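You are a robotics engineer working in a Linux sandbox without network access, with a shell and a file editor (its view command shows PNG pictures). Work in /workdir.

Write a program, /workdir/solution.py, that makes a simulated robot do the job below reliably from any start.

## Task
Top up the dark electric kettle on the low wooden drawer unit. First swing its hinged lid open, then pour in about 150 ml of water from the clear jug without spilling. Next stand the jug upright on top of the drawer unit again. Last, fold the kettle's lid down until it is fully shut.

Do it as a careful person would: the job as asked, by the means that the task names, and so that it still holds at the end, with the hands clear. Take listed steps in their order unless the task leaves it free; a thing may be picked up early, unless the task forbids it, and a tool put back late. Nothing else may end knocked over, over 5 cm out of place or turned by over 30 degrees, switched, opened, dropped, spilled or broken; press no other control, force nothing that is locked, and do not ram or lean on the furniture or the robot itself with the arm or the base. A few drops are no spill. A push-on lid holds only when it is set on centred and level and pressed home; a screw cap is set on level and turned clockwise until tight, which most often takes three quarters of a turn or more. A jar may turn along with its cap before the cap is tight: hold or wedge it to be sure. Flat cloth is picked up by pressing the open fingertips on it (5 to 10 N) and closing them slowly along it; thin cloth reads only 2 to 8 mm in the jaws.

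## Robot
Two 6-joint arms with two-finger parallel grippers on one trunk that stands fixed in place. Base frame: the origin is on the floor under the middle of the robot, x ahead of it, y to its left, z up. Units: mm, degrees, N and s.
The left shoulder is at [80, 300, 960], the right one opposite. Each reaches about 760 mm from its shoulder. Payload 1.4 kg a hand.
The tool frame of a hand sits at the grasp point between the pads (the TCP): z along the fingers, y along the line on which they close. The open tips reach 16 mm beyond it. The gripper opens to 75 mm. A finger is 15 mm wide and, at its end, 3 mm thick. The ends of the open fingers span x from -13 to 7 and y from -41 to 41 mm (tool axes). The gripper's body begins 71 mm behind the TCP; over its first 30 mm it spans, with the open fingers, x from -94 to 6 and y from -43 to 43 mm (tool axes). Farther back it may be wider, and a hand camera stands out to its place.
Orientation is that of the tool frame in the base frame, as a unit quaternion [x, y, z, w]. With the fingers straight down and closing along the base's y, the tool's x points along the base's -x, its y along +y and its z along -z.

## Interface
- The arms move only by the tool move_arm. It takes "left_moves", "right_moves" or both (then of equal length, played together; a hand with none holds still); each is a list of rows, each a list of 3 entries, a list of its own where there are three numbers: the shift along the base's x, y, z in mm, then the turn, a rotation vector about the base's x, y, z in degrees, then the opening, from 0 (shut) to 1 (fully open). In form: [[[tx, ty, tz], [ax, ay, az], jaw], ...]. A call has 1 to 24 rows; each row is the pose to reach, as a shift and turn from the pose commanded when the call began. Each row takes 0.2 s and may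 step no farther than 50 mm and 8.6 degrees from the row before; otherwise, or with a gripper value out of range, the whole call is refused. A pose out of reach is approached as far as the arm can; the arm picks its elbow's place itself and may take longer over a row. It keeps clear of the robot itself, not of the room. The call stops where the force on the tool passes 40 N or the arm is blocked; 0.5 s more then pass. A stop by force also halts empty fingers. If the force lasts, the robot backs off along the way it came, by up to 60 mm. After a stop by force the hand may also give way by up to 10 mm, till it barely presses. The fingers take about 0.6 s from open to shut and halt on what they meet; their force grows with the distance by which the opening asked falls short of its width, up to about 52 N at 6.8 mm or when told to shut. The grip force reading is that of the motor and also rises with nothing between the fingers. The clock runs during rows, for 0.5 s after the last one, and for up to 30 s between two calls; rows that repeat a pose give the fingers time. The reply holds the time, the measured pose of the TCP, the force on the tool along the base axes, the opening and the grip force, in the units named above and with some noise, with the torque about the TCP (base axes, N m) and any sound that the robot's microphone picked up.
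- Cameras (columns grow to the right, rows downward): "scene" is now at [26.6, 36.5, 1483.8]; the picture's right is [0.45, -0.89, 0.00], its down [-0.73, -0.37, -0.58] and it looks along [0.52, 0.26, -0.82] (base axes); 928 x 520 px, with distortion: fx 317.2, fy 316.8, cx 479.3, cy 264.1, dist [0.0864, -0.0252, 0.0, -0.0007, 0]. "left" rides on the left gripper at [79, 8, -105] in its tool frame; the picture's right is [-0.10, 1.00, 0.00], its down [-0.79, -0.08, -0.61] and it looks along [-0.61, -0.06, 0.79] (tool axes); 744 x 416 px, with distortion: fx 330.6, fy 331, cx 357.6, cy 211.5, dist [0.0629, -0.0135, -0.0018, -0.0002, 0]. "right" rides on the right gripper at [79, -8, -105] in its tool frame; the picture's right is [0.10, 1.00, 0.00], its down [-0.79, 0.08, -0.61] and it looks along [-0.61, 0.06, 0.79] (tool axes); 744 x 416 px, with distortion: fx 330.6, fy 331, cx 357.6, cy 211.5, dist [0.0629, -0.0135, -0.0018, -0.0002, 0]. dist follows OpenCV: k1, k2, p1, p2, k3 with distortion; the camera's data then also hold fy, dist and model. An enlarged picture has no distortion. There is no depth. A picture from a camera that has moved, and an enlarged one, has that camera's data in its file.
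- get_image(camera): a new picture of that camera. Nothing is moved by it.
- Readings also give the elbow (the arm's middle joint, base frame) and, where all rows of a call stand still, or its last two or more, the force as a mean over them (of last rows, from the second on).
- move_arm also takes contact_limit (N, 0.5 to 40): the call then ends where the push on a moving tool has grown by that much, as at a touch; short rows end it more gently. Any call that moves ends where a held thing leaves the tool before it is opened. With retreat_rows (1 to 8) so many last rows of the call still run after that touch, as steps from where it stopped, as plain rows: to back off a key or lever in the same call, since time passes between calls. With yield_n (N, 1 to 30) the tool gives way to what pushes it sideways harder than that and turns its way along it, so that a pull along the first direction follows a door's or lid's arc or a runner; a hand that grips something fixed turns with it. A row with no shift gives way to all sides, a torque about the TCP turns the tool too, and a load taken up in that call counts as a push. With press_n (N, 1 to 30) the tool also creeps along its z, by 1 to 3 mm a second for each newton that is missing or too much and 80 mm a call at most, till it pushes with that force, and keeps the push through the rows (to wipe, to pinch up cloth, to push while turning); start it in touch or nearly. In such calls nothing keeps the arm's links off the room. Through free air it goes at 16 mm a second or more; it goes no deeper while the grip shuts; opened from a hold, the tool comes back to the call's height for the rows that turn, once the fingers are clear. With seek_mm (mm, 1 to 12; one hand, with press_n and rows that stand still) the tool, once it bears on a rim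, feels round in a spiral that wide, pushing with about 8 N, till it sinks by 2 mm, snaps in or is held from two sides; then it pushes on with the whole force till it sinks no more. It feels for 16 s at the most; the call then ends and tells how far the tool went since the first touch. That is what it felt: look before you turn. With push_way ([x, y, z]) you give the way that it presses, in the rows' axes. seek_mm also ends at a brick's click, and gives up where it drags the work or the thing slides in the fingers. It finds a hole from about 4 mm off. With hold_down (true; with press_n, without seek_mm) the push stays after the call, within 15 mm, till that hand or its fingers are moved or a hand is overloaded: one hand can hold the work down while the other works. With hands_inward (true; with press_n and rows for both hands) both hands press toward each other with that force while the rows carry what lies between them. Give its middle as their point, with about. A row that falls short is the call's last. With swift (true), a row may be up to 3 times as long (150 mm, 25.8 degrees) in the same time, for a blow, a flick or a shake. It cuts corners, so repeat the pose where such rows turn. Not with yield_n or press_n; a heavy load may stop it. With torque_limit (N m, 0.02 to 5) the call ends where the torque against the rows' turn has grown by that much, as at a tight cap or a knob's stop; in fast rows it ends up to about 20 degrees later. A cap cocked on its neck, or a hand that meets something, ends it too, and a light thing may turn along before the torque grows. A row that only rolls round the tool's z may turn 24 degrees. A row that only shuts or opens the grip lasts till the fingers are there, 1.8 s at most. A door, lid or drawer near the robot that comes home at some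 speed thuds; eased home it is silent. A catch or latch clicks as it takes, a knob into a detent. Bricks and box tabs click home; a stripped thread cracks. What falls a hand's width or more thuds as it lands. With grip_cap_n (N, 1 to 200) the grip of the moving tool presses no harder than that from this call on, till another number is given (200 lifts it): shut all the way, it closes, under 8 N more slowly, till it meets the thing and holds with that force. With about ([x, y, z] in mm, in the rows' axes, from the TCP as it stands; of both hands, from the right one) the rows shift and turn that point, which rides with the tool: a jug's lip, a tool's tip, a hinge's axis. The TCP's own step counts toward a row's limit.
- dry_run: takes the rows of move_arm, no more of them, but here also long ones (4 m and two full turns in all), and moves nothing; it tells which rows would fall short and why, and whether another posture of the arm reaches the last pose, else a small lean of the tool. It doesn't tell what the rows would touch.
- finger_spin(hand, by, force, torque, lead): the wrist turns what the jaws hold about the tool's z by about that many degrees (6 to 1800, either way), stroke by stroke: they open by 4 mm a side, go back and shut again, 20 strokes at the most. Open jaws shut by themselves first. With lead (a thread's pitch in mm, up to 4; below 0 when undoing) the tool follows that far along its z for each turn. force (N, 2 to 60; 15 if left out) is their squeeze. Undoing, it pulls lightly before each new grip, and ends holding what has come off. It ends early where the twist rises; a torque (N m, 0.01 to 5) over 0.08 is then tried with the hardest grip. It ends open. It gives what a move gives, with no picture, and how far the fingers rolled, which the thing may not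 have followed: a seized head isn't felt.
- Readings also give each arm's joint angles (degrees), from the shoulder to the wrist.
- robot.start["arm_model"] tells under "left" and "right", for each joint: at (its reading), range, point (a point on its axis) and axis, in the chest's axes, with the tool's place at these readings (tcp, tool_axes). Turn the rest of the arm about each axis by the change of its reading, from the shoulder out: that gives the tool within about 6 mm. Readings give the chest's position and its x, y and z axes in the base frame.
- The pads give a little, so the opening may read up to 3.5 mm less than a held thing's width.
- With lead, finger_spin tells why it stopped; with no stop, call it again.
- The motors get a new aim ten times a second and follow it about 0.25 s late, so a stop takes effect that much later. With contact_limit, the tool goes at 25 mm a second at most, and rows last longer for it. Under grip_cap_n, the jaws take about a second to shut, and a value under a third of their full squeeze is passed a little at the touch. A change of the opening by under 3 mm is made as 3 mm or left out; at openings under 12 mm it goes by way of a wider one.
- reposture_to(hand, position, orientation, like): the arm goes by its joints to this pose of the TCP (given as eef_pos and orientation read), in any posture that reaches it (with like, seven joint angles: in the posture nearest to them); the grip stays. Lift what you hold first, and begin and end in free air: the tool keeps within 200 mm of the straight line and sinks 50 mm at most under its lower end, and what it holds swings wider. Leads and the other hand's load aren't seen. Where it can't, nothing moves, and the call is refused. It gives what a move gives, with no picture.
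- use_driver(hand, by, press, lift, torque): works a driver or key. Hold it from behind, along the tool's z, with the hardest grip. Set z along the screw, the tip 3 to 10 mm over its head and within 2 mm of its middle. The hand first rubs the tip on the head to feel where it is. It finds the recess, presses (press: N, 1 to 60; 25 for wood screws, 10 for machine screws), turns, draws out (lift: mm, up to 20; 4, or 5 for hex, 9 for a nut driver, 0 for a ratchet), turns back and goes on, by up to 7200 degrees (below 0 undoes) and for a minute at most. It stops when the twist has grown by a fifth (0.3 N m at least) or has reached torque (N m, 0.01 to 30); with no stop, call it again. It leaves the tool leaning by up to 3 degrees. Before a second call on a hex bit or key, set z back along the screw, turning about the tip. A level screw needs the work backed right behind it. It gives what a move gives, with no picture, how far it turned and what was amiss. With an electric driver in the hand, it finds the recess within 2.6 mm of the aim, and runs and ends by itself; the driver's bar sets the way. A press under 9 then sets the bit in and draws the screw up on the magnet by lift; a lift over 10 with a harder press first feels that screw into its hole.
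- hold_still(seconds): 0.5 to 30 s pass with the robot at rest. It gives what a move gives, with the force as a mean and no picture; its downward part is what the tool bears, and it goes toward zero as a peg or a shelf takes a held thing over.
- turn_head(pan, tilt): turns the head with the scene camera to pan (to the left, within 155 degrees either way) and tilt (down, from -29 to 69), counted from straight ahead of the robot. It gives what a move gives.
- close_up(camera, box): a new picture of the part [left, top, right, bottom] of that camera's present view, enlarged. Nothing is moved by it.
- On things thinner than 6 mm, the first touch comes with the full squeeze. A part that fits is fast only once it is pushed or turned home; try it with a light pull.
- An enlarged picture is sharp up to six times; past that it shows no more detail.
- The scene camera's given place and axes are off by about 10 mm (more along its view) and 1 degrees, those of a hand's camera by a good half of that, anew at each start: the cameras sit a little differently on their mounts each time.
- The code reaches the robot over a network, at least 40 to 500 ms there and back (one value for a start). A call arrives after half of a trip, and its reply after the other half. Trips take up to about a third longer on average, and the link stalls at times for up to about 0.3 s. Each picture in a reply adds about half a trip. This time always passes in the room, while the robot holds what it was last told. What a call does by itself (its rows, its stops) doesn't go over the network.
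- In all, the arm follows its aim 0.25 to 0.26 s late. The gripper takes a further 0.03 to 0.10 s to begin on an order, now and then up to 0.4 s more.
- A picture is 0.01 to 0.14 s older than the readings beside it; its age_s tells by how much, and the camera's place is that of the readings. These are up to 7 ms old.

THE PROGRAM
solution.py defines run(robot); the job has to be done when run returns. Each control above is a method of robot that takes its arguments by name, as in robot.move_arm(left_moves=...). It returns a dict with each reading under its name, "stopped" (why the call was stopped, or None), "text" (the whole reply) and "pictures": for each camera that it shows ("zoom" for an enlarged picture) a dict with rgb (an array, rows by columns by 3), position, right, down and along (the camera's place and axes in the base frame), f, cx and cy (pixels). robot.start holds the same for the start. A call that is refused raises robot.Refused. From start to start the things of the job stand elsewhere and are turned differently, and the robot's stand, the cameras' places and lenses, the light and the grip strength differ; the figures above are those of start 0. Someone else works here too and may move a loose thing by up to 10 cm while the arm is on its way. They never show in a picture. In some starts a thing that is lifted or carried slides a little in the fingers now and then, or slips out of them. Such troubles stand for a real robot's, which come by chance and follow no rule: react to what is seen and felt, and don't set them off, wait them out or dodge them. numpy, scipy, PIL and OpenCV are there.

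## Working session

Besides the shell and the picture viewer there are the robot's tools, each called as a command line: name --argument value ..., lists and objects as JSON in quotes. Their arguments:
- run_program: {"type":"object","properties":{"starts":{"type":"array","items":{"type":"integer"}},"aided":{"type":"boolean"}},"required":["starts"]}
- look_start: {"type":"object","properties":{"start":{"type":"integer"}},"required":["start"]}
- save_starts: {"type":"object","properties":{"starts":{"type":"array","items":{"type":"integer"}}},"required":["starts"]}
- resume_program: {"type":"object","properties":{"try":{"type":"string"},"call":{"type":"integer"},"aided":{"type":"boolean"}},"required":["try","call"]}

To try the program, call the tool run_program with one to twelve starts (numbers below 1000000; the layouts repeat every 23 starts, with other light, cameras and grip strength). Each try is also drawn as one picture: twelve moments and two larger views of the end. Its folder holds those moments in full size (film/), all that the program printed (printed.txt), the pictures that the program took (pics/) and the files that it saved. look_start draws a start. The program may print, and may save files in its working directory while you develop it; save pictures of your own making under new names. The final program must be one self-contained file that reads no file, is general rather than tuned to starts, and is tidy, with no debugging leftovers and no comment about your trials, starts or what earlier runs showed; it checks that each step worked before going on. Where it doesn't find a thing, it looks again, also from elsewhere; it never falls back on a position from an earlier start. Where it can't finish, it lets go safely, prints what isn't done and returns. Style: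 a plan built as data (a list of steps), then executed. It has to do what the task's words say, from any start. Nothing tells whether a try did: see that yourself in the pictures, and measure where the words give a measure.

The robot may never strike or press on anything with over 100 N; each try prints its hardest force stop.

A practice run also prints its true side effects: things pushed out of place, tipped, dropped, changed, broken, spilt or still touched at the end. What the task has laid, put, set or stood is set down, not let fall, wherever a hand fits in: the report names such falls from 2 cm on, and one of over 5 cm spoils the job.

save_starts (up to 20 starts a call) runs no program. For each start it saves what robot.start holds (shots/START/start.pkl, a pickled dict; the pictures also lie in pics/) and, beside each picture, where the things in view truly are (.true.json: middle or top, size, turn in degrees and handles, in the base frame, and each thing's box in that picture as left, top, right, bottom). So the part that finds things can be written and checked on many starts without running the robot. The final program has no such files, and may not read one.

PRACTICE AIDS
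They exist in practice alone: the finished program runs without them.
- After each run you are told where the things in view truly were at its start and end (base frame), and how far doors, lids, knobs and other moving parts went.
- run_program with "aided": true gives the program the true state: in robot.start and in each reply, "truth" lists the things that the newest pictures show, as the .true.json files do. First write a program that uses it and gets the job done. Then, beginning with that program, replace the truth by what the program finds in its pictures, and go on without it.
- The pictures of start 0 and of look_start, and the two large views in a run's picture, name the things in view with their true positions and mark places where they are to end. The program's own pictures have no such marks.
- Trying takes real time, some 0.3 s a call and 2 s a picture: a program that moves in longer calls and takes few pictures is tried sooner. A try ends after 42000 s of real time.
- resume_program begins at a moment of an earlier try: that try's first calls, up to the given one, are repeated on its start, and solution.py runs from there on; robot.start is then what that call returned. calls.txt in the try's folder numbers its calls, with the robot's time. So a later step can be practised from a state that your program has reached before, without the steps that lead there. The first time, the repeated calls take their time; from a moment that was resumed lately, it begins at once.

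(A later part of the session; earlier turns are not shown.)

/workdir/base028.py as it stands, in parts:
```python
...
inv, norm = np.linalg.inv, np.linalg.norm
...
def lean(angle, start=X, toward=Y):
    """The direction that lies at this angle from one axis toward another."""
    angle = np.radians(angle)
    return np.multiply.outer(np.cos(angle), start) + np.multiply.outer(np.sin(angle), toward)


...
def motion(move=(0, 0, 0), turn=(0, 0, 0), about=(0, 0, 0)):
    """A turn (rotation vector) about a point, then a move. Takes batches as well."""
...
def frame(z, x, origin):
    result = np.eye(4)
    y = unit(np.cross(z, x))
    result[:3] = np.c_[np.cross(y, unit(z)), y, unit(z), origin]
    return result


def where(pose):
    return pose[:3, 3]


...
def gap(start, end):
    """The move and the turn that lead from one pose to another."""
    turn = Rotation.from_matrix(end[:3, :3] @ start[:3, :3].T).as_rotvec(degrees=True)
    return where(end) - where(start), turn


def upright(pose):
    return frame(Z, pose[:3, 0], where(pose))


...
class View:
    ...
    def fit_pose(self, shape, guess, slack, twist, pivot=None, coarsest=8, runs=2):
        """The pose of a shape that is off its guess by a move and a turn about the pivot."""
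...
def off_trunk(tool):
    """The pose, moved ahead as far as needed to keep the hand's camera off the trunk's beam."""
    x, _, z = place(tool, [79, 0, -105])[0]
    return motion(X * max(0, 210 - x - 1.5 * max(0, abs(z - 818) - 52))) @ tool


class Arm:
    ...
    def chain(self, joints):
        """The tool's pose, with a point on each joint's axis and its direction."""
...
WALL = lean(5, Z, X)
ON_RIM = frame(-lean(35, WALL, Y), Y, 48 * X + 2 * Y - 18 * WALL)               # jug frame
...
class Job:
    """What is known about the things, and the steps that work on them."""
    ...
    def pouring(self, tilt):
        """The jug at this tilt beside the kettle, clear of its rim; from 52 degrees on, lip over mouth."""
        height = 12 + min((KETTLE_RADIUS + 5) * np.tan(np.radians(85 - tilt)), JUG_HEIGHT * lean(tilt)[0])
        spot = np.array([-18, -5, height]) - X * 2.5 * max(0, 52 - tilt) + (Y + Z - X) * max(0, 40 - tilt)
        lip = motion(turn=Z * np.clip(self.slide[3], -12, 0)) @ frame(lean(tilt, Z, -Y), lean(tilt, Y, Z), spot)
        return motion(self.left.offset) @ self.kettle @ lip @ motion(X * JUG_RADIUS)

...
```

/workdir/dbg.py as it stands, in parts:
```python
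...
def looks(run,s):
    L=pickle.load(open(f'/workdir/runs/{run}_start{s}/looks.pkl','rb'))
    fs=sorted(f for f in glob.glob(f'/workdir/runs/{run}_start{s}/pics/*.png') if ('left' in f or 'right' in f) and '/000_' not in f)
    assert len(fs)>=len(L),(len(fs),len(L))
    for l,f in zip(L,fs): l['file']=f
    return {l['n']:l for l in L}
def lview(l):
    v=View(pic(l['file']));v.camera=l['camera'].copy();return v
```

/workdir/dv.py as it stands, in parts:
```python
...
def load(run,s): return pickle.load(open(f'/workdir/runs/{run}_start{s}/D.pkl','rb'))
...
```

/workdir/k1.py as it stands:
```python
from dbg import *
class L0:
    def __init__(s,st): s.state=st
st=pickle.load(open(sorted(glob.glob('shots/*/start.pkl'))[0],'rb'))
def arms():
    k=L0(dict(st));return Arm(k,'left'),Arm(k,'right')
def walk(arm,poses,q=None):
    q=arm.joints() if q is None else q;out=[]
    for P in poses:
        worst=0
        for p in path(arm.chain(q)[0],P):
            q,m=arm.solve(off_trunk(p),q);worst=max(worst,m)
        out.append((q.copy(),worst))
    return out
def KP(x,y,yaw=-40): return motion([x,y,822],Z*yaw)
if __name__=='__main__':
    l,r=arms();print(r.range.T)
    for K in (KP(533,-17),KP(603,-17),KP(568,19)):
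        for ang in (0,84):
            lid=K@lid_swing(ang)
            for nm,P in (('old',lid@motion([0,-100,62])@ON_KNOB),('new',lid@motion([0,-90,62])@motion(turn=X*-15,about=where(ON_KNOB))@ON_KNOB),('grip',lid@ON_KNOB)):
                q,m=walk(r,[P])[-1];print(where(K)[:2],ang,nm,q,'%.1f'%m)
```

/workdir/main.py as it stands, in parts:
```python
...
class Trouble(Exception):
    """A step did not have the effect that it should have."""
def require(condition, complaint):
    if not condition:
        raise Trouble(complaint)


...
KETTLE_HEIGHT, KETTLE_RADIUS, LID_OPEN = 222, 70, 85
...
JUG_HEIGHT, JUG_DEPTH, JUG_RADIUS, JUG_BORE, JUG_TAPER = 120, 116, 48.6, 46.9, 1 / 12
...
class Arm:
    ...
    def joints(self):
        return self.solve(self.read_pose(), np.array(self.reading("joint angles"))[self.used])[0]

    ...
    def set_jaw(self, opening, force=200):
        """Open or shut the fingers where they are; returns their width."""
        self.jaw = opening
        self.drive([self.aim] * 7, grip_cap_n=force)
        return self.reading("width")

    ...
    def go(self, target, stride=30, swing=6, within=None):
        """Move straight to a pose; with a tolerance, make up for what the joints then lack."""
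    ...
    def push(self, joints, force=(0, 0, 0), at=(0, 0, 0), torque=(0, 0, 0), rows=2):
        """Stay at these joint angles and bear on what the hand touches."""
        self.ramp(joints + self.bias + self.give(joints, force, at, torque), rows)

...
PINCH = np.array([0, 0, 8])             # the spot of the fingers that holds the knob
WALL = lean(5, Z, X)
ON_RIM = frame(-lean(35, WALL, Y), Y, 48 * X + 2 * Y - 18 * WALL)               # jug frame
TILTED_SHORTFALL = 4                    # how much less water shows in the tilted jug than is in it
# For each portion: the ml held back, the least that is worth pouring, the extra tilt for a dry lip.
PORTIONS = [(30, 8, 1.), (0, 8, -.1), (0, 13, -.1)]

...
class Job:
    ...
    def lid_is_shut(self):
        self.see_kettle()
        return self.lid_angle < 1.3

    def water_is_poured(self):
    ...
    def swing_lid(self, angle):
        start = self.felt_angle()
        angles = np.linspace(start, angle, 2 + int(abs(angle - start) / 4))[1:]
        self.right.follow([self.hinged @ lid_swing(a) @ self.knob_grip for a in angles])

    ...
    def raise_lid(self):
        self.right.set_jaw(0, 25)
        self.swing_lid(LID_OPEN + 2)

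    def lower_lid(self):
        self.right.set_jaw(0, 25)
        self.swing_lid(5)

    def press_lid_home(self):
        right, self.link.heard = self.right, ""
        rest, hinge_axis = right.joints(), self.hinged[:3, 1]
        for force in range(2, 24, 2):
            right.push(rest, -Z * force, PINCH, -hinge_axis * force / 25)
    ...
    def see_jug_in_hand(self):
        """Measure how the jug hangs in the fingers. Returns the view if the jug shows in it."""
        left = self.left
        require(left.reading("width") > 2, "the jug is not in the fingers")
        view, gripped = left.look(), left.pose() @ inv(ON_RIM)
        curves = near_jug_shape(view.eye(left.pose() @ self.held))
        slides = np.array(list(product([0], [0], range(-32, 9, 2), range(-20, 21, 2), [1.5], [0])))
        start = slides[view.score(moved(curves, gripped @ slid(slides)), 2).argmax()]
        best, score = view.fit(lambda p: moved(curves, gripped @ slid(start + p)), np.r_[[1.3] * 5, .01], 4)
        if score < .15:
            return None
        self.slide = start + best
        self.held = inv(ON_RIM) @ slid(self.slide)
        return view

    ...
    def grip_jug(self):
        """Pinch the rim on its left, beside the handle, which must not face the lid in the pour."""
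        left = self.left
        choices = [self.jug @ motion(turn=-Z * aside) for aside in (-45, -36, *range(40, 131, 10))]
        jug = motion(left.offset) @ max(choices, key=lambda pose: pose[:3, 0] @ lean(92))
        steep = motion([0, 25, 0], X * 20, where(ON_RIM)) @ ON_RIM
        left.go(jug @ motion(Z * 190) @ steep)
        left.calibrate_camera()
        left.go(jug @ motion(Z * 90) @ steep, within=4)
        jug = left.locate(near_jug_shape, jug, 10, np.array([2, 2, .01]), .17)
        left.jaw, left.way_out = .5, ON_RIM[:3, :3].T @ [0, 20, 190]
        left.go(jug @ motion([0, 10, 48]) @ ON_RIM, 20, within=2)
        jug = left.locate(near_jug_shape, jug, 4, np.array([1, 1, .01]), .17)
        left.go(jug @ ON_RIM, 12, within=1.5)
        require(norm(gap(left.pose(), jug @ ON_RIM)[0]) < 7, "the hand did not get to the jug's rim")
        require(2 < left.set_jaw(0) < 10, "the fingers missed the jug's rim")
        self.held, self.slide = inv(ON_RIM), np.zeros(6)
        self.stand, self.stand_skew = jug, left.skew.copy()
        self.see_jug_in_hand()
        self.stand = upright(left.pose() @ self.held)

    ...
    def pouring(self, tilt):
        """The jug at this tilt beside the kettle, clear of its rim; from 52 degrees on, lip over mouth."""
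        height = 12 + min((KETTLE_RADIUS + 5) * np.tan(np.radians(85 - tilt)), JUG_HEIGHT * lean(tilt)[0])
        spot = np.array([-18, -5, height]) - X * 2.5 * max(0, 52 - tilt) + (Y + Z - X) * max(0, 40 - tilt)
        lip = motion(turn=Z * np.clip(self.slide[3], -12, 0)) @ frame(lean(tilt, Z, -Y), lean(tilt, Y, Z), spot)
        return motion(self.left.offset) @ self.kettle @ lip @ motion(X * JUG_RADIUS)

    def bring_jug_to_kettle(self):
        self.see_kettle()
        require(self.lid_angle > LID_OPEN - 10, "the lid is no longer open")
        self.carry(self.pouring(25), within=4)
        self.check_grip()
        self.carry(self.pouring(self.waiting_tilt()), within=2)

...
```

View /workdir/runs/029_start42/film.png

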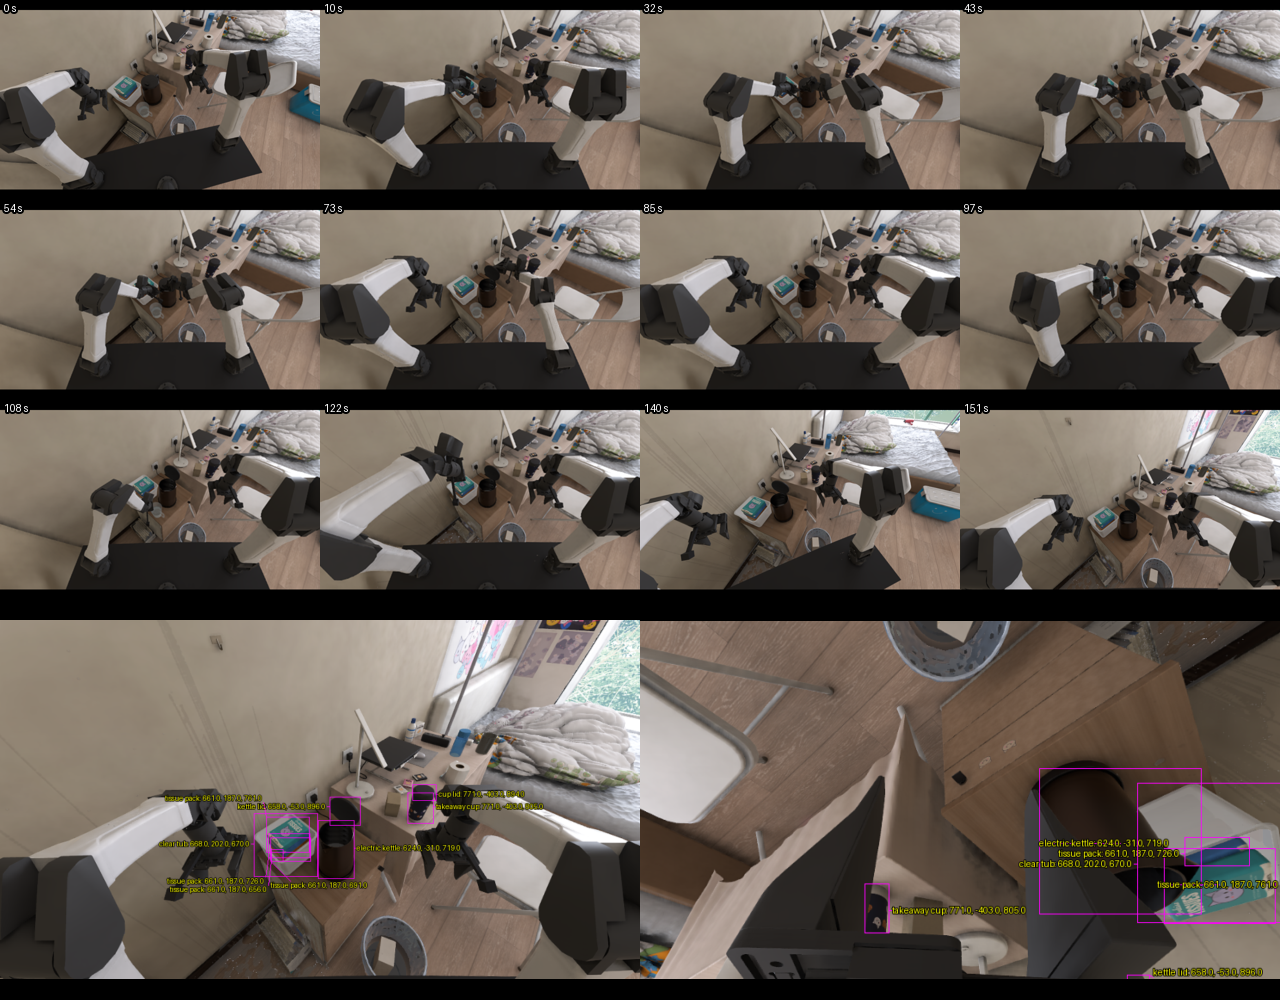

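```bash
cd /workdir && for d in 027_start8 026_start10 027_start10; do echo == $d; grep -E "fit held|>> (lift|bring|pour|stand|clear)|!!" runs/$d/log.txt | cut -c1-100 | head -40; done; sed -n '/>> lift_jug/,/!!/p' runs/027_start8/log.txt | cut -c1-220 | head -16
```

```text
== 027_start8
>> clear_hands #38
   fit held_jug_shape sc 0.32 slide -1.4 -0.3 1.8 -0.2 2.1
>> lift_jug #61
   fit held_jug_shape sc 0.34 slide -2.8 -1.9 -16.6 3.0 0.2
!! the jug has slid in the fingers
>> clear_hands #63
   fit held_jug_shape sc 0.35 slide -2.8 -1.8 -16.6 2.9 0.2
   fit held_jug_shape sc 0.36 slide -3.5 -3.2 -18.5 0.5 0.2
   fit held_jug_shape sc 0.32 slide -0.8 -0.4 1.8 -0.5 2.2
>> lift_jug #92
   fit held_jug_shape sc 0.33 slide -2.8 -2.4 -17.6 0.3 0.0
!! the jug has slid in the fingers
>> clear_hands #94
   fit held_jug_shape sc 0.32 slide -2.7 -2.2 -17.7 0.5 0.1
   fit held_jug_shape sc 0.32 slide -3.3 -2.9 -17.4 0.1 -0.2
   fit held_jug_shape sc 0.30 slide -1.4 0.2 0.1 0.8 3.1
>> lift_jug #121
   fit held_jug_shape sc 0.29 slide -0.9 0.3 -0.1 1.1 3.2
   fit held_jug_shape sc 0.22 slide -0.6 0.8 0.3 0.8 3.0
>> bring_jug_to_kettle #125
   fit held_jug_shape sc 0.29 slide -0.4 0.1 -1.3 -2.5 3.1
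>> pour #133
   fit held_jug_shape sc 0.28 slide 0.5 0.7 -1.0 -2.1 3.2
   fit held_jug_shape sc 0.28 slide -0.5 0.3 -0.6 -2.6 2.8
   fit held_jug_shape sc 0.25 slide -0.4 0.4 -0.6 -2.5 2.8
>> stand_jug_down #146
   fit held_jug_shape sc 0.20 slide -0.5 -0.2 -1.4 -2.2 2.8
   fit held_jug_shape sc 0.28 slide -1.3 -0.6 -1.4 -2.4 3.2
>> clear_hands #160
>> clear_hands #189
== 026_start10
>> clear_hands #40
   fit held_jug_shape sc 0.24 slide 0.6 -0.1 0.0 -1.0 1.6
>> lift_jug #60
   fit held_jug_shape sc 0.10 slide 0.6 -0.1 0.0 -1.0 1.6
   fit held_jug_shape sc 0.12 slide 0.6 -0.1 0.0 -1.0 1.6
>> bring_jug_to_kettle #64
   fit held_jug_shape sc 0.09 slide 0.6 -0.1 0.0 -1.0 1.6
>> pour #72
   fit held_jug_shape sc 0.15 slide 0.5 0.7 3.0 -5.0 3.9
   fit held_jug_shape sc 0.12 slide -0.2 0.1 1.9 -3.1 3.5
   fit held_jug_shape sc 0.13 slide 0.4 0.6 2.7 -3.6 1.9
>> stand_jug_down #85
   fit held_jug_shape sc 0.13 slide 0.7 0.3 3.3 -0.4 3.4
   fit held_jug_shape sc 0.16 slide 0.8 0.2 8.7 3.2 0.4
>> clear_hands #96
>> clear_hands #123
== 027_start10
>> clear_hands #41
   fit held_jug_shape sc 0.24 slide -1.4 -1.3 1.3 0.1 1.8
>> lift_jug #61
   fit held_jug_shape sc 0.23 slide 0.9 0.7 1.6 0.4 1.8
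   fit held_jug_shape sc 0.21 slide 0.8 -1.6 1.5 0.0 2.0
>> bring_jug_to_kettle #65
   fit held_jug_shape sc 0.23 slide 0.5 0.8 1.8 0.0 2.3
>> pour #74
   fit held_jug_shape sc 0.27 slide 0.6 0.6 1.7 0.2 2.6
   fit held_jug_shape sc 0.27 slide 0.6 0.6 1.7 0.2 2.7
   fit held_jug_shape sc 0.27 slide 0.5 0.5 1.6 0.1 2.7
>> stand_jug_down #87
   fit held_jug_shape sc 0.21 slide 0.7 0.7 1.9 -0.3 2.4
   fit held_jug_shape sc 0.22 slide 0.6 -0.5 1.3 -3.6 2.2
>> clear_hands #100
>> clear_hands #125
>> lift_jug #61
   #62 t89.3 l n5 P 428.8 173.9 728.2 F 2.2 -0.9 -6.8 w3.2 | lid 83.2 K 551.0 -30.0 719.0 t1 y-36.0 J 414.0 112.0 674.0 t2 y-130.0   est J 440.2 132.6 691.1 t0.9
   look #63 left
   fit held_jug_shape sc 0.34 slide -2.8 -1.9 -16.6 3.0 0.2
!! the jug has slid in the fingers
>> lift_jug #92
   #93 t128.0 l n5 P 429.7 158.1 727.8 F 2.9 -0.9 -6.8 w3.0 | lid 83.2 K 551.0 -30.0 719.0 t1 y-36.0 J 426.0 96.0 672.0 t2 y-121.0   est J 447.4 116.0 690.9 t0.5
   look #94 left
   fit held_jug_shape sc 0.33 slide -2.8 -2.4 -17.6 0.3 0.0
!! the jug has slid in the fingers
>> lift_jug #121
   #122 t164.9 l n5 P 433.5 152.5 729.6 F -1.6 0.6 -5.8 w5.3 | lid 83.2 K 551.0 -30.0 719.0 t1 y-36.0 J 435.0 90.0 693.0 t1 y-120.0   est J 458.2 112.6 690.9 t0.5
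   look #123 left
   fit held_jug_shape sc 0.29 slide -0.9 0.3 -0.1 1.1 3.2
   #124 t169.5 l n18 P 417.6 164.7 942.1 F 0.1 -0.3 -5.3 w5.3 | lid 83.2 K 551.0 -30.0 719.0 t1 y-36.0 J 418.0 100.0 905.0 t2 y-120.0   est J 442.4 125.1 903.7 t1.2
   look #125 left
```

```bash
cd /workdir && ls runs/029_start42/pics | grep left.png; python - <<'E'
from PIL import Image
import glob
fs=sorted(glob.glob('/workdir/runs/029_start42/pics/*_left.png'))[-2:]
im=Image.new('RGB',(744*2,416))
for i,f in enumerate(fs): im.paste(Image.open(f),(744*i,0))
im.save('/tmp/m.png')
E
```

```text
000_left.png
006_left.png
007_left.png
009_left.png
068_left.png
071_left.png
075_left.png
077_left.png
```

View /tmp/m.png

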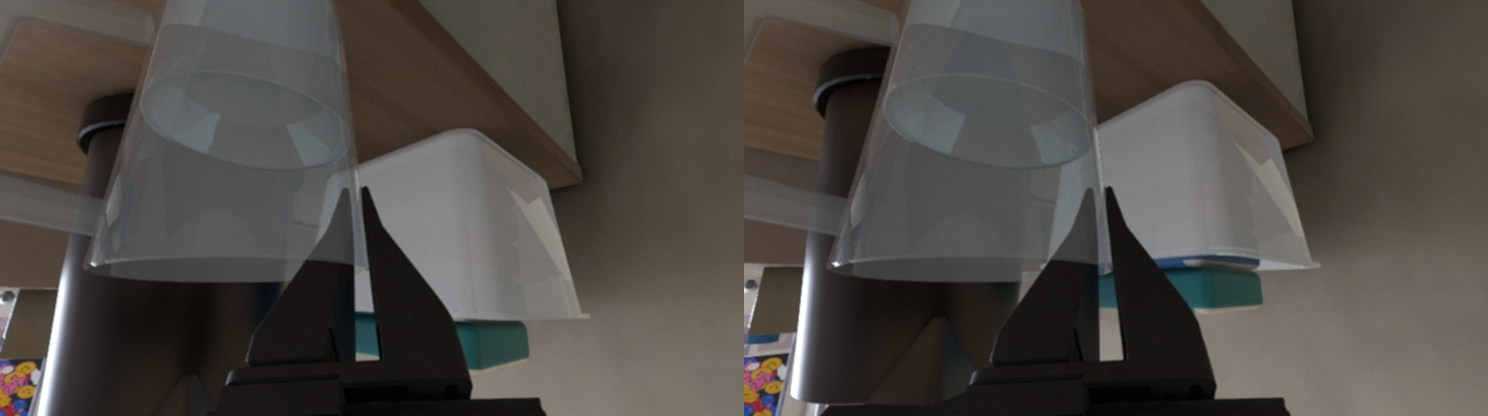

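```bash
cd /workdir && cat k3.py; ls shots | head -30; python - <<'E'
import json,glob
f=sorted(glob.glob('/workdir/shots/*/pics/*scene.true.json'))
print(len(f))
for t in json.load(open(f[0])) if isinstance(json.load(open(f[0])),list) else json.load(open(f[0])).values():
    print(str(t)[:330])
E
```

```text
from k1 import *
l,r=arms()
j=Job.__new__(Job);j.left=l
for K,J in ((KP(612,-17),(459,77)),(KP(575,25),(459,107)),(KP(525,-17),(350,77))):
    j.kettle=K
    for slide in (-14,-10,-7,0,7,14):
        j.slide=np.r_[0,0,0,slide,1.5,0];held=inv(ON_RIM)@slid(j.slide)
        st=motion([*J,720+240],Z*92)
        o=walk(l,[P@inv(held) for P in [st]+[j.pouring(t) for t in (25,40,52,60,80)]])
        print(slide,' '.join('%s %.0f'%(np.round(q[2:5]).astype(int),m) for q,m in o))
    for ang in (0,40,84):
        lid=K@lid_swing(ang);dip=np.interp(ang,(0,85),(14,-2))
        o=walk(r,[lid@motion([0,-95,54],-X*dip,where(ON_KNOB))@ON_KNOB,lid@motion([0,-28,27])@ON_KNOB,lid@ON_KNOB])
        print('  R',ang,' '.join('%s %.0f'%(np.round(q[2:5]).astype(int),m) for q,m in o))
0
1
10
11
12
13
14
15
16
17
18
19
2
20
21
22
23
24
25
3
4
5
6
7
8
9
26
0.0
[{'name': 'kettle lid', 'centre': [533.0, -17.0, 830.0], 'handles': [[501.0, 10.0, 843.0]], 'moves': 'turns', 'axis': [0.64, 0.77, 0.0], 'pivot': [584.0, -60.0, 829.0], 'now': -0.0, 'shut_open': [0.0, 85.0], 'box': [565, 255, 625, 304]}, {'name': 'water jug', 'centre': [382.0, 80.0, 660.0], 'size': [142.0, 98.0, 120.0], 'yaw': 5
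```

```bash
cd /workdir && cat k1.py | head -30; python - <<'E'
import json,glob,numpy as np
for s in range(23):
    d=json.load(open(glob.glob(f'/workdir/shots/{s}/pics/*scene.true.json')[0]))
    T=[v for v in d.values() if isinstance(v,list)][0]
    D={}
    for t in T: D.setdefault(t['name'],t)
    if s==0:
        for n in ('clear tub','tissue pack','pedestal top','electric kettle'): print(D.get(n))
    j,t=D['water jug'],D['clear tub']
    c=np.array(t['centre'][:2]);a=np.radians(t['yaw']);R=np.array([[np.cos(a),-np.sin(a)],[np.sin(a),np.cos(a)]])
    p=R.T@(np.array(j['centre'][:2])+[0,48]-c)
    print(s,j['centre'],j['yaw'],D['kettle lid']['centre'][:2],'pinch to tub',np.round(np.abs(p)-np.array(t['size'][:2])/2))
E
```

```text
from dbg import *
class L0:
    def __init__(s,st): s.state=st
st=pickle.load(open(sorted(glob.glob('shots/*/start.pkl'))[0],'rb'))
def arms():
    k=L0(dict(st));return Arm(k,'left'),Arm(k,'right')
def walk(arm,poses,q=None):
    q=arm.joints() if q is None else q;out=[]
    for P in poses:
        worst=0
        for p in path(arm.chain(q)[0],P):
            q,m=arm.solve(off_trunk(p),q);worst=max(worst,m)
        out.append((q.copy(),worst))
    return out
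def KP(x,y,yaw=-40): return motion([x,y,822],Z*yaw)
if __name__=='__main__':
    l,r=arms();print(r.range.T)
    for K in (KP(533,-17),KP(603,-17),KP(568,19)):
        for ang in (0,84):
            lid=K@lid_swing(ang)
            for nm,P in (('old',lid@motion([0,-100,62])@ON_KNOB),('new',lid@motion([0,-90,62])@motion(turn=X*-15,about=where(ON_KNOB))@ON_KNOB),('grip',lid@ON_KNOB)):
                q,m=walk(r,[P])[-1];print(where(K)[:2],ang,nm,q,'%.1f'%m)
{'name': 'clear tub', 'centre': [598.0, 202.0, 670.0], 'size': [200.0, 200.0, 140.0], 'yaw': -135.0, 'tilt': 0, 'foot_top_z': [600.0, 740.0], 'box': [476, 217, 563, 302]}
{'name': 'tissue pack', 'centre': [590.0, 187.0, 761.0], 'size': [110.0, 150.0, 35.0], 'yaw': -137.0, 'tilt': 0, 'foot_top_z': [744.0, 779.0], 'box': [493, 227, 554, 270]}
{'name': 'pedestal top', 'top': [607.0, 49.0, 600.0], 'size': [400.0, 400.0], 'yaw': -45.0}
{'name': 'electric kettle', 'centre': [551.0, -32.0, 719.0], 'size': [224.0, 160.0, 205.0], 'yaw': -40.0, 'tilt': 0, 'foot_top_z': [617.0, 822.0], 'handles': [[624.0, -94.0, 737.0]], 'box': [546, 266, 632, 342]}
0 [382.0, 80.0, 660.0] 54.0 [533.0, -17.0] pinch to tub [105.   0.]
1 [459.0, 77.0, 660.0] -139.0 [603.0, -17.0] pinch to tub [102.  -7.]
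2 [401.0, 107.0, 660.0] 44.0 [533.0, -17.0] pinch to tub [73.  6.]
3 [367.0, 57.0, 660.0] -127.0 [533.0, -17.0] pinch to tub [132.  -5.]
4 [403.0, 97.0, 660.0] 57.0 [533.0, -17.0] pinch to tub [78. -2.]
5 [425.0, 110.0, 660.0] -136.0 [533.0, -17.0] pinch to tub [53. -9.]
6 [382.0, 71.0, 660.0] -144.0 [533.0, -17.0] pinch to tub [111.  -6.]
7 [431.0, 117.0, 660.0] 40.0 [568.0, 19.0] pinch to tub [94. -8.]
8 [413.0, 112.0, 660.0] -139.0 [533.0, -17.0] pinch to tub [61.  1.]
9 [397.0, 99.0, 660.0] -142.0 [533.0, -17.0] pinch to tub [81.  3.]
10 [369.0, 54.0, 660.0] 39.0 [533.0, -17.0] pinch to tub [133.  -9.]
11 [390.0, 94.0, 660.0] 46.0 [533.0, -17.0] pinch to tub [90.  5.]
12 [422.0, 113.0, 660.0] 47.0 [533.0, -17.0] pinch to tub [53. -5.]
13 [417.0, 96.0, 660.0] 48.0 [533.0, -17.0] pinch to tub [ 69. -13.]
14 [386.0, 78.0, 660.0] -128.0 [533.0, -17.0] pinch to tub [104.  -4.]
15 [357.0, 42.0, 660.0] 45.0 [533.0, -17.0] pinch to tub [150.  -9.]
16 [354.0, 45.0, 660.0] -134.0 [533.0, -17.0] pinch to tub [150.  -5.]
17 [420.0, 109.0, 660.0] -145.0 [568.0, 19.0] pinch to tub [107.  -6.]
18 [383.0, 76.0, 660.0] -143.0 [533.0, -17.0] pinch to tub [107.  -3.]
19 [441.0, 64.0, 660.0] -136.0 [603.0, -17.0] pinch to tub [124.  -3.]
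20 [490.0, 105.0, 660.0] -129.0 [603.0, -17.0] pinch to tub [61. -9.]
21 [378.0, 65.0, 660.0] 47.0 [533.0, -17.0] pinch to tub [118.  -7.]
22 [414.0, 96.0, 660.0] -134.0 [533.0, -17.0] pinch to tub [ 71. -11.]
```

```bash
cd /workdir && head -5 dbg.py && cat > k4.py <<'E'
from k1 import *
l,r=arms()
j=Job.__new__(Job);j.left=l
for dep,off in ((18,2),(31,-3)):
  O=frame(-lean(35, WALL, Y), Y, 48 * X + off * Y - dep * WALL)
  print('depth',dep)
  for K,J in ((KP(620,-17),(500,105)),(KP(620,-17),(455,70)),(KP(525,-17),(350,42))):
    j.kettle=motion(Z*-15)@K
    g=motion([*J,720-20],Z*92)
    print('  grip',' '.join('%s %.0f'%(np.round(q[1:5]).astype(int),m) for q,m in walk(l,[g@motion(Z*100)@O,g@O])), norm(gap(off_trunk(g@O),g@O)[0]))
    for slide in (-13,-10,-7,0,13):
        j.slide=np.r_[0,0,0,slide,1.5,0];held=inv(O)@motion(j.slide[:3],j.slide[3:],where(O))
        st=motion([*J,720+240],Z*92)
        o=walk(l,[P@inv(held) for P in [st]+[j.pouring(t) for t in (25,40,52,60,76)]])
        print('  ',slide,' '.join('%s %.0f'%(np.round(q[2:5]).astype(int),m) for q,m in o))
E
python k4.py
```

```text
import pickle,sys,json,glob,numpy as np,cv2,time
from PIL import Image
import main as M
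from main import *
np.set_printoptions(precision=1,suppress=True,linewidth=200)
depth 18
  grip [ 36 111  -1  99] 0 [ 53 110 -17  99] 0 0.0
   -13 [73 54 95] 0 [16 75 96] 98 [ 16  63 111] 15 [ 16  53 123] 13 [ 28  32 130] 0 [ 56  -4 142] 0
   -10 [78 49 96] 0 [16 74 95] 13 [ 16  62 111] 10 [ 16  51 122] 8 [ 38  26 129] 0 [ 59  -7 141] 0
   -7 [83 44 97] 0 [17 66 95] 0 [ 26  49 111] 0 [ 23  40 122] 0 [ 43  22 129] 0 [ 61  -9 141] 0
   0 [ 93  33 100] 0 [57 41 96] 0 [ 51  32 112] 0 [ 45  25 123] 0 [ 54  14 130] 0 [ 64 -12 142] 0
   13 [110  11 105] 0 [80 17 87] 0 [ 76   7 102] 0 [ 71  -1 112] 0 [ 76 -10 118] 0 [ 82 -30 128] 0
  grip [ 31 118  -3 103] 0 [ 50 118 -21 103] 0 0.0
   -13 [83 51 97] 0 [16 75 96] 23 [ 16  63 111] 15 [ 16  53 123] 13 [ 28  32 130] 0 [ 56  -4 142] 0
   -10 [87 47 99] 0 [16 74 95] 76 [ 16  62 111] 10 [ 16  51 122] 8 [ 38  26 129] 0 [ 59  -7 141] 0
   -7 [ 91  42 100] 0 [17 66 95] 0 [ 26  49 111] 0 [ 23  40 122] 0 [ 43  22 129] 0 [ 61  -9 141] 0
   0 [100  32 104] 0 [57 41 96] 0 [ 51  32 112] 0 [ 45  25 123] 0 [ 54  14 130] 0 [ 64 -12 142] 0
   13 [115  13 111] 0 [80 17 87] 0 [ 76   7 102] 0 [ 71  -1 112] 0 [ 76 -10 118] 0 [ 82 -30 128] 0
  grip [ 20 136  -6 110] 0 [ 44 136 -29 110] 0 0.0
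   -13 [104  48 102] 0 [64 50 98] 0 [ 67  36 115] 0 [ 67  26 127] 0 [ 75  15 135] 0 [ 87 -14 148] 0
   -10 [107  45 104] 0 [71 45 97] 0 [ 72  32 114] 0 [ 72  22 126] 0 [ 78  11 134] 0 [ 89 -16 147] 0
   -7 [109  42 106] 0 [77 40 97] 0 [ 77  28 114] 0 [ 75  19 127] 0 [ 81   9 134] 0 [ 90 -17 148] 0
   0 [116  35 111] 0 [91 29 99] 0 [ 86  19 116] 0 [ 82  12 128] 0 [ 86   3 135] 0 [ 92 -20 148] 0
   13 [127  20 122] 0 [107   9  91] 0 [103  -3 107] 0 [100 -11 118] 0 [102 -19 124] 0 [106 -40 135] 0
depth 31
  grip [ 38 110  -2  98] 0 [ 56 108 -18  98] 0 0.0
   -13 [74 51 95] 0 [16 73 96] 99 [ 16  61 111] 17 [ 16  51 122] 15 [ 16  39 129] 19 [ 52  -3 141] 0
   -10 [79 47 96] 0 [16 73 95] 14 [ 16  61 110] 11 [ 16  50 121] 11 [ 31  28 128] 0 [ 56  -6 140] 0
   -7 [84 42 97] 0 [16 64 95] 0 [ 16  52 110] 6 [ 16  45 122] 3 [ 39  23 128] 0 [ 58  -8 140] 0
   0 [ 94  30 100] 0 [57 39 95] 0 [ 50  31 111] 0 [ 42  25 122] 0 [ 51  14 129] 0 [ 62 -12 140] 0
   13 [110   9 105] 0 [79 15 87] 0 [ 75   6 102] 0 [ 70  -1 111] 0 [ 74 -10 117] 0 [ 80 -30 127] 0
  grip [ 34 117  -5 103] 0 [ 53 116 -22 103] 0 0.0
   -13 [84 49 97] 0 [16 73 96] 21 [ 16  61 111] 17 [ 16  51 122] 15 [ 16  39 129] 19 [ 52  -3 141] 0
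   -10 [88 44 99] 0 [16 64 95] 86 [ 16  61 110] 11 [ 16  50 121] 11 [ 31  28 128] 0 [ 56  -6 140] 0
   -7 [ 92  40 100] 0 [16 65 95] 0 [ 16  52 110] 6 [ 16  45 122] 3 [ 39  23 128] 0 [ 58  -8 140] 0
   0 [101  30 104] 0 [57 39 95] 0 [ 50  31 111] 0 [ 42  25 122] 0 [ 51  14 129] 0 [ 62 -12 140] 0
   13 [116  10 111] 0 [79 15 87] 0 [ 75   6 102] 0 [ 70  -1 111] 0 [ 74 -10 117] 0 [ 80 -30 127] 0
  grip [ 24 135  -9 110] 0 [ 47 134 -31 110] 0 0.0
   -13 [105  46 101] 0 [64 48 98] 0 [ 66  35 114] 0 [ 66  25 126] 0 [ 73  14 134] 0 [ 85 -15 147] 0
   -10 [108  42 104] 0 [71 43 97] 0 [ 71  30 114] 0 [ 70  21 126] 0 [ 77  10 133] 0 [ 87 -17 146] 0
   -7 [111  39 106] 0 [77 38 97] 0 [ 76  26 114] 0 [ 74  18 126] 0 [ 79   8 133] 0 [ 88 -18 146] 0
   0 [117  32 111] 0 [91 27 98] 0 [ 86  18 115] 0 [ 82  10 127] 0 [ 85   2 134] 0 [ 91 -22 147] 0
   13 [129  16 121] 0 [107   7  90] 0 [103  -4 106] 0 [ 99 -12 117] 0 [101 -21 123] 0 [105 -40 133] 0
```

```bash
cd /workdir && cat dbg.py && cat v2.py
```

```text
import pickle,sys,json,glob,numpy as np,cv2,time
from PIL import Image
import main as M
from main import *
np.set_printoptions(precision=1,suppress=True,linewidth=200)
def sheet(ims,cols,W,out='/tmp/m.png'):
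    ims=[cv2.resize(np.asarray(i,np.uint8),(W,round(i.shape[0]*W/i.shape[1])),interpolation=cv2.INTER_AREA if W<i.shape[1] else cv2.INTER_CUBIC) for i in ims]
    h=max(i.shape[0] for i in ims);rows=(len(ims)+cols-1)//cols
    A=np.zeros((h*rows,W*cols,3),np.uint8)
    for k,i in enumerate(ims):A[(k//cols)*h:(k//cols)*h+i.shape[0],(k%cols)*W:(k%cols+1)*W]=i
    Image.fromarray(A).save(out)
def load(run,s): return pickle.load(open(f'/workdir/runs/{run}_start{s}/D.pkl','rb'))
def pic(path):
    p=json.load(open(path[:-4]+'.json'));p['rgb']=np.array(Image.open(path).convert('RGB'));return p
def draw(view,curves,k=2,box=None,col=(255,0,0)):
    rgb=np.clip((view.tone/16)**2-8,0,255)
    im=cv2.resize((255*(rgb/255)**.6).astype(np.uint8),None,fx=k,fy=k,interpolation=cv2.INTER_CUBIC)
    for c in curves:
        for u,v in view.project(c.points).reshape(-1,2):
            if abs(u)<3000 and abs(v)<3000: cv2.circle(im,(int(round(((u+.5)*k-.5)*16)),int(round(((v+.5)*k-.5)*16))),24,col,-1,cv2.LINE_AA,4)
    if box: im=im[box[1]*k:box[3]*k,box[0]*k:box[2]*k]
    return im
def looks(run,s):
    L=pickle.load(open(f'/workdir/runs/{run}_start{s}/looks.pkl','rb'))
    fs=sorted(f for f in glob.glob(f'/workdir/runs/{run}_start{s}/pics/*.png') if ('left' in f or 'right' in f) and '/000_' not in f)
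    assert len(fs)>=len(L),(len(fs),len(L))
    for l,f in zip(L,fs): l['file']=f
    return {l['n']:l for l in L}
def lview(l):
    v=View(pic(l['file']));v.camera=l['camera'].copy();return v
from dbg import *
run,s=sys.argv[1],sys.argv[2]
L=looks(run,s)
print([(n,l['step']) for n,l in L.items()])
ims=[draw(lview(L[int(n)]),[],1) for n in sys.argv[3:]]
if ims: sheet(ims,2,744)
```

```bash
cd /workdir && cat > fp.py <<'E'
from dbg import *
from k1 import arms
l,r=arms()
steep = motion([0, 25, 0], X * 20, where(ON_RIM)) @ ON_RIM
rng=np.random.default_rng(1)
for s in sys.argv[1:]:
    L=[x for x in looks('029',s).values() if x['step']=='grip_jug'][:2]
    for i,x in enumerate(L):
        v=lview(x)
        g=upright(x['tool']@inv(steep)@motion(-Z*90)) if i==0 else upright(x['tool']@inv(ON_RIM)@motion([0,-10,-48]))
        piv=l.chain(x['q']+x['skew'])[1][3]
        def fit(g):
            return v.fit_pose(near_jug_shape,g,*((10,np.array([2,2,.01]),piv,14,3) if i==0 else (4,np.array([1,1,.01]),piv,8,3)))
        P,sc=fit(g);o=[]
        for d in (20,30,40,55,70,100):
            Q,s2=fit(motion(d*lean(rng.uniform(0,360)))@g)
            o.append('%d:e%.0f/%.2f'%(d,norm(gap(P,Q)[0]),s2))
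        print(s,i,'%.2f'%sc,*o,flush=True)
E
export OMP_NUM_THREADS=1; (python fp.py 39 40 41 42 > /tmp/a.txt &  python fp.py 43 44 45 > /tmp/b.txt; wait); cat /tmp/a.txt /tmp/b.txt
```

```text
39 0 0.38 20:e0/0.38 30:e6/0.38 40:e6/0.37 55:e4/0.28 70:e82/0.11 100:e64/0.05
39 1 0.24 20:e1/0.28 30:e4/0.15 40:e14/0.17 55:e41/0.16 70:e61/0.05 100:e96/0.03
40 0 0.37 20:e0/0.37 30:e0/0.37 40:e0/0.36 55:e3/0.36 70:e100/0.17 100:e67/0.05
40 1 0.23 20:e4/0.20 30:e6/0.16 40:e6/0.17 55:e69/0.03 70:e68/0.05 100:e93/0.05
41 0 0.39 20:e0/0.39 30:e0/0.39 40:e3/0.39 55:e101/0.12 70:e92/0.15 100:e94/0.13
41 1 0.31 20:e3/0.24 30:e7/0.24 40:e26/0.14 55:e48/0.09 70:e71/0.02 100:e97/0.09
42 0 0.43 20:e3/0.43 30:e0/0.43 40:e1/0.42 55:e3/0.42 70:e86/0.03 100:e113/0.10
42 1 0.29 20:e5/0.25 30:e4/0.27 40:e10/0.26 55:e51/0.10 70:e77/0.08 100:e103/0.05
43 0 0.31 20:e2/0.34 30:e6/0.33 40:e5/0.32 55:e11/0.22 70:e81/0.12 100:e69/0.04
43 1 0.24 20:e0/0.24 30:e8/0.15 40:e37/0.08 55:e66/0.10 70:e67/0.04 100:e94/0.06
44 0 0.37 20:e1/0.37 30:e0/0.37 40:e1/0.36 55:e0/0.37 70:e0/0.37 100:e102/0.03
44 1 0.26 20:e5/0.29 30:e6/0.24 40:e6/0.23 55:e63/0.04 70:e70/0.04 100:e93/0.09
45 0 0.31 20:e3/0.30 30:e2/0.31 40:e40/0.08 55:e89/0.10 70:e84/0.10 100:e99/0.09
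45 1 0.25 20:e4/0.27 30:e4/0.20 40:e40/0.05 55:e63/0.04 70:e68/0.02 100:e93/0.06
```

```bash
cd /workdir && python - <<'E'
s=open('main.py').read()
def rep(a,b):
    global s
    assert s.count(a)==1,(a,s.count(a))
    s=s.replace(a,b)
rep("48 * X + 2 * Y - 18 * WALL)               # jug frame","48 * X - 3 * Y - 31 * WALL)               # jug frame")
rep("range(-32, 9, 2)","range(-44, 9, 2)")
rep("left.go(jug @ motion(Z * 190) @ steep)","left.go(jug @ motion(Z * 200) @ steep)")
rep("left.go(jug @ motion(Z * 90) @ steep, within=4)","left.go(jug @ motion(Z * 103) @ steep, within=4)")
rep("steep = motion([0, 25, 0], X * 20","steep = motion([0, 30, 0], X * 20")
rep("np.array([2, 2, .01]), .17)","np.array([2, 2, .01]), .22)")
rep("np.array([1, 1, .01]), .17)","np.array([1, 1, .01]), .18)")
rep("left.jaw, left.way_out = .5, ON_RIM[:3, :3].T @ [0, 20, 190]","left.jaw, left.way_out = .45, ON_RIM[:3, :3].T @ [0, 25, 200]")
rep("motion([0, 10, 48]) @ ON_RIM","motion([0, 15, 62]) @ ON_RIM")
rep("require(2 < left.set_jaw(0) < 10,","require(2 < left.set_jaw(0) < 12,")
rep("PORTIONS = [(30, 8, 1.), (0, 8, -.1), (0, 13, -.1)]","PORTIONS = [(30, 8, 1.), (0, 8, .1), (0, 13, -.1)]")
rep("""        require(self.lid_angle > LID_OPEN - 10, "the lid is no longer open")""","""        require(self.lid_angle > LID_OPEN - 16, "the lid is no longer open")""")
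rep("        return self.lid_angle < 1.3\n","        return self.lid_angle < 2 and \"click\" in self.link.heard\n")
rep("""        self.right.set_jaw(0, 25)
        self.swing_lid(5)

    def press_lid_home(self):
        right, self.link.heard = self.right, ""
        rest, hinge_axis = right.joints(), self.hinged[:3, 1]
        for force in range(2, 24, 2):
            right.push(rest, -Z * force, PINCH, -hinge_axis * force / 25)
            if "click" in self.link.heard:
                break
""","""        self.link.heard = ""
        self.right.set_jaw(0, 25)
        self.swing_lid(min(5, self.lid_angle))

    def press_lid_home(self):
        \"\"\"Press on the knob, harder and harder, until the catch clicks.\"\"\"
        right = self.right
        rest, hinge_axis = right.joints(), self.hinged[:3, 1]
        for force in range(2, 34, 2):
            right.push(rest, -Z * force, PINCH, -hinge_axis * min(.9, force / 25))
            if "click" in self.link.heard:
                return
        raise Trouble("the lid's catch did not click")
""")
rep("""        lip = motion(turn=Z * np.clip(self.slide[3], -12, 0)) @ frame(lean(tilt, Z, -Y), lean(tilt, Y, Z), spot)
        return motion(self.left.offset) @ self.kettle @ lip @ motion(X * JUG_RADIUS)
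""","""        lip = frame(lean(tilt, Z, -Y), lean(tilt, Y, Z), spot)
        into_reach = motion(turn=Z * np.clip(self.slide[3], -12, 0))
        return motion(self.left.offset) @ self.kettle @ into_reach @ lip @ motion(X * JUG_RADIUS)
""")
open('main.py','w').write(s)
E
cat main.py dev.py > solution.py; python -c "import main"; grep -h "heard" runs/029_start*/log.txt | sed 's/.*|//' | cut -c1-150
```

```text
 lid 0.1 K 551.0 -31.0 720.0 t1 y-38.0 J 390.0 27.0 660.0 t0 y-130.0 heard: click
 lid 0.1 K 585.0 3.0 719.0 t1 y-42.0 J 431.0 101.0 660.0 t0 y-146.0 heard: click
 lid -0.0 K 555.0 -27.0 722.0 t3 y-34.0 J 405.0 58.0 660.0 t0 y-143.0 heard: click
 lid 84.9 K 624.0 -31.0 719.0 t1 y-34.0 J -57.0 333.0 55.0 t86 y-33.0 heard: thud, thud, thud stopped in row 11 (left hand): the held thing left the t
 lid 0.2 K 623.0 -32.0 720.0 t1 y-38.0 J 511.0 92.0 660.0 t0 y-124.0 heard: click
 lid -0.0 K 552.0 -31.0 719.0 t1 y-36.0 J 399.0 58.0 660.0 t0 y49.0 heard: click
 lid 0.2 K 551.0 -31.0 719.0 t1 y-38.0 J 434.0 86.0 660.0 t0 y-127.0 heard: click
```

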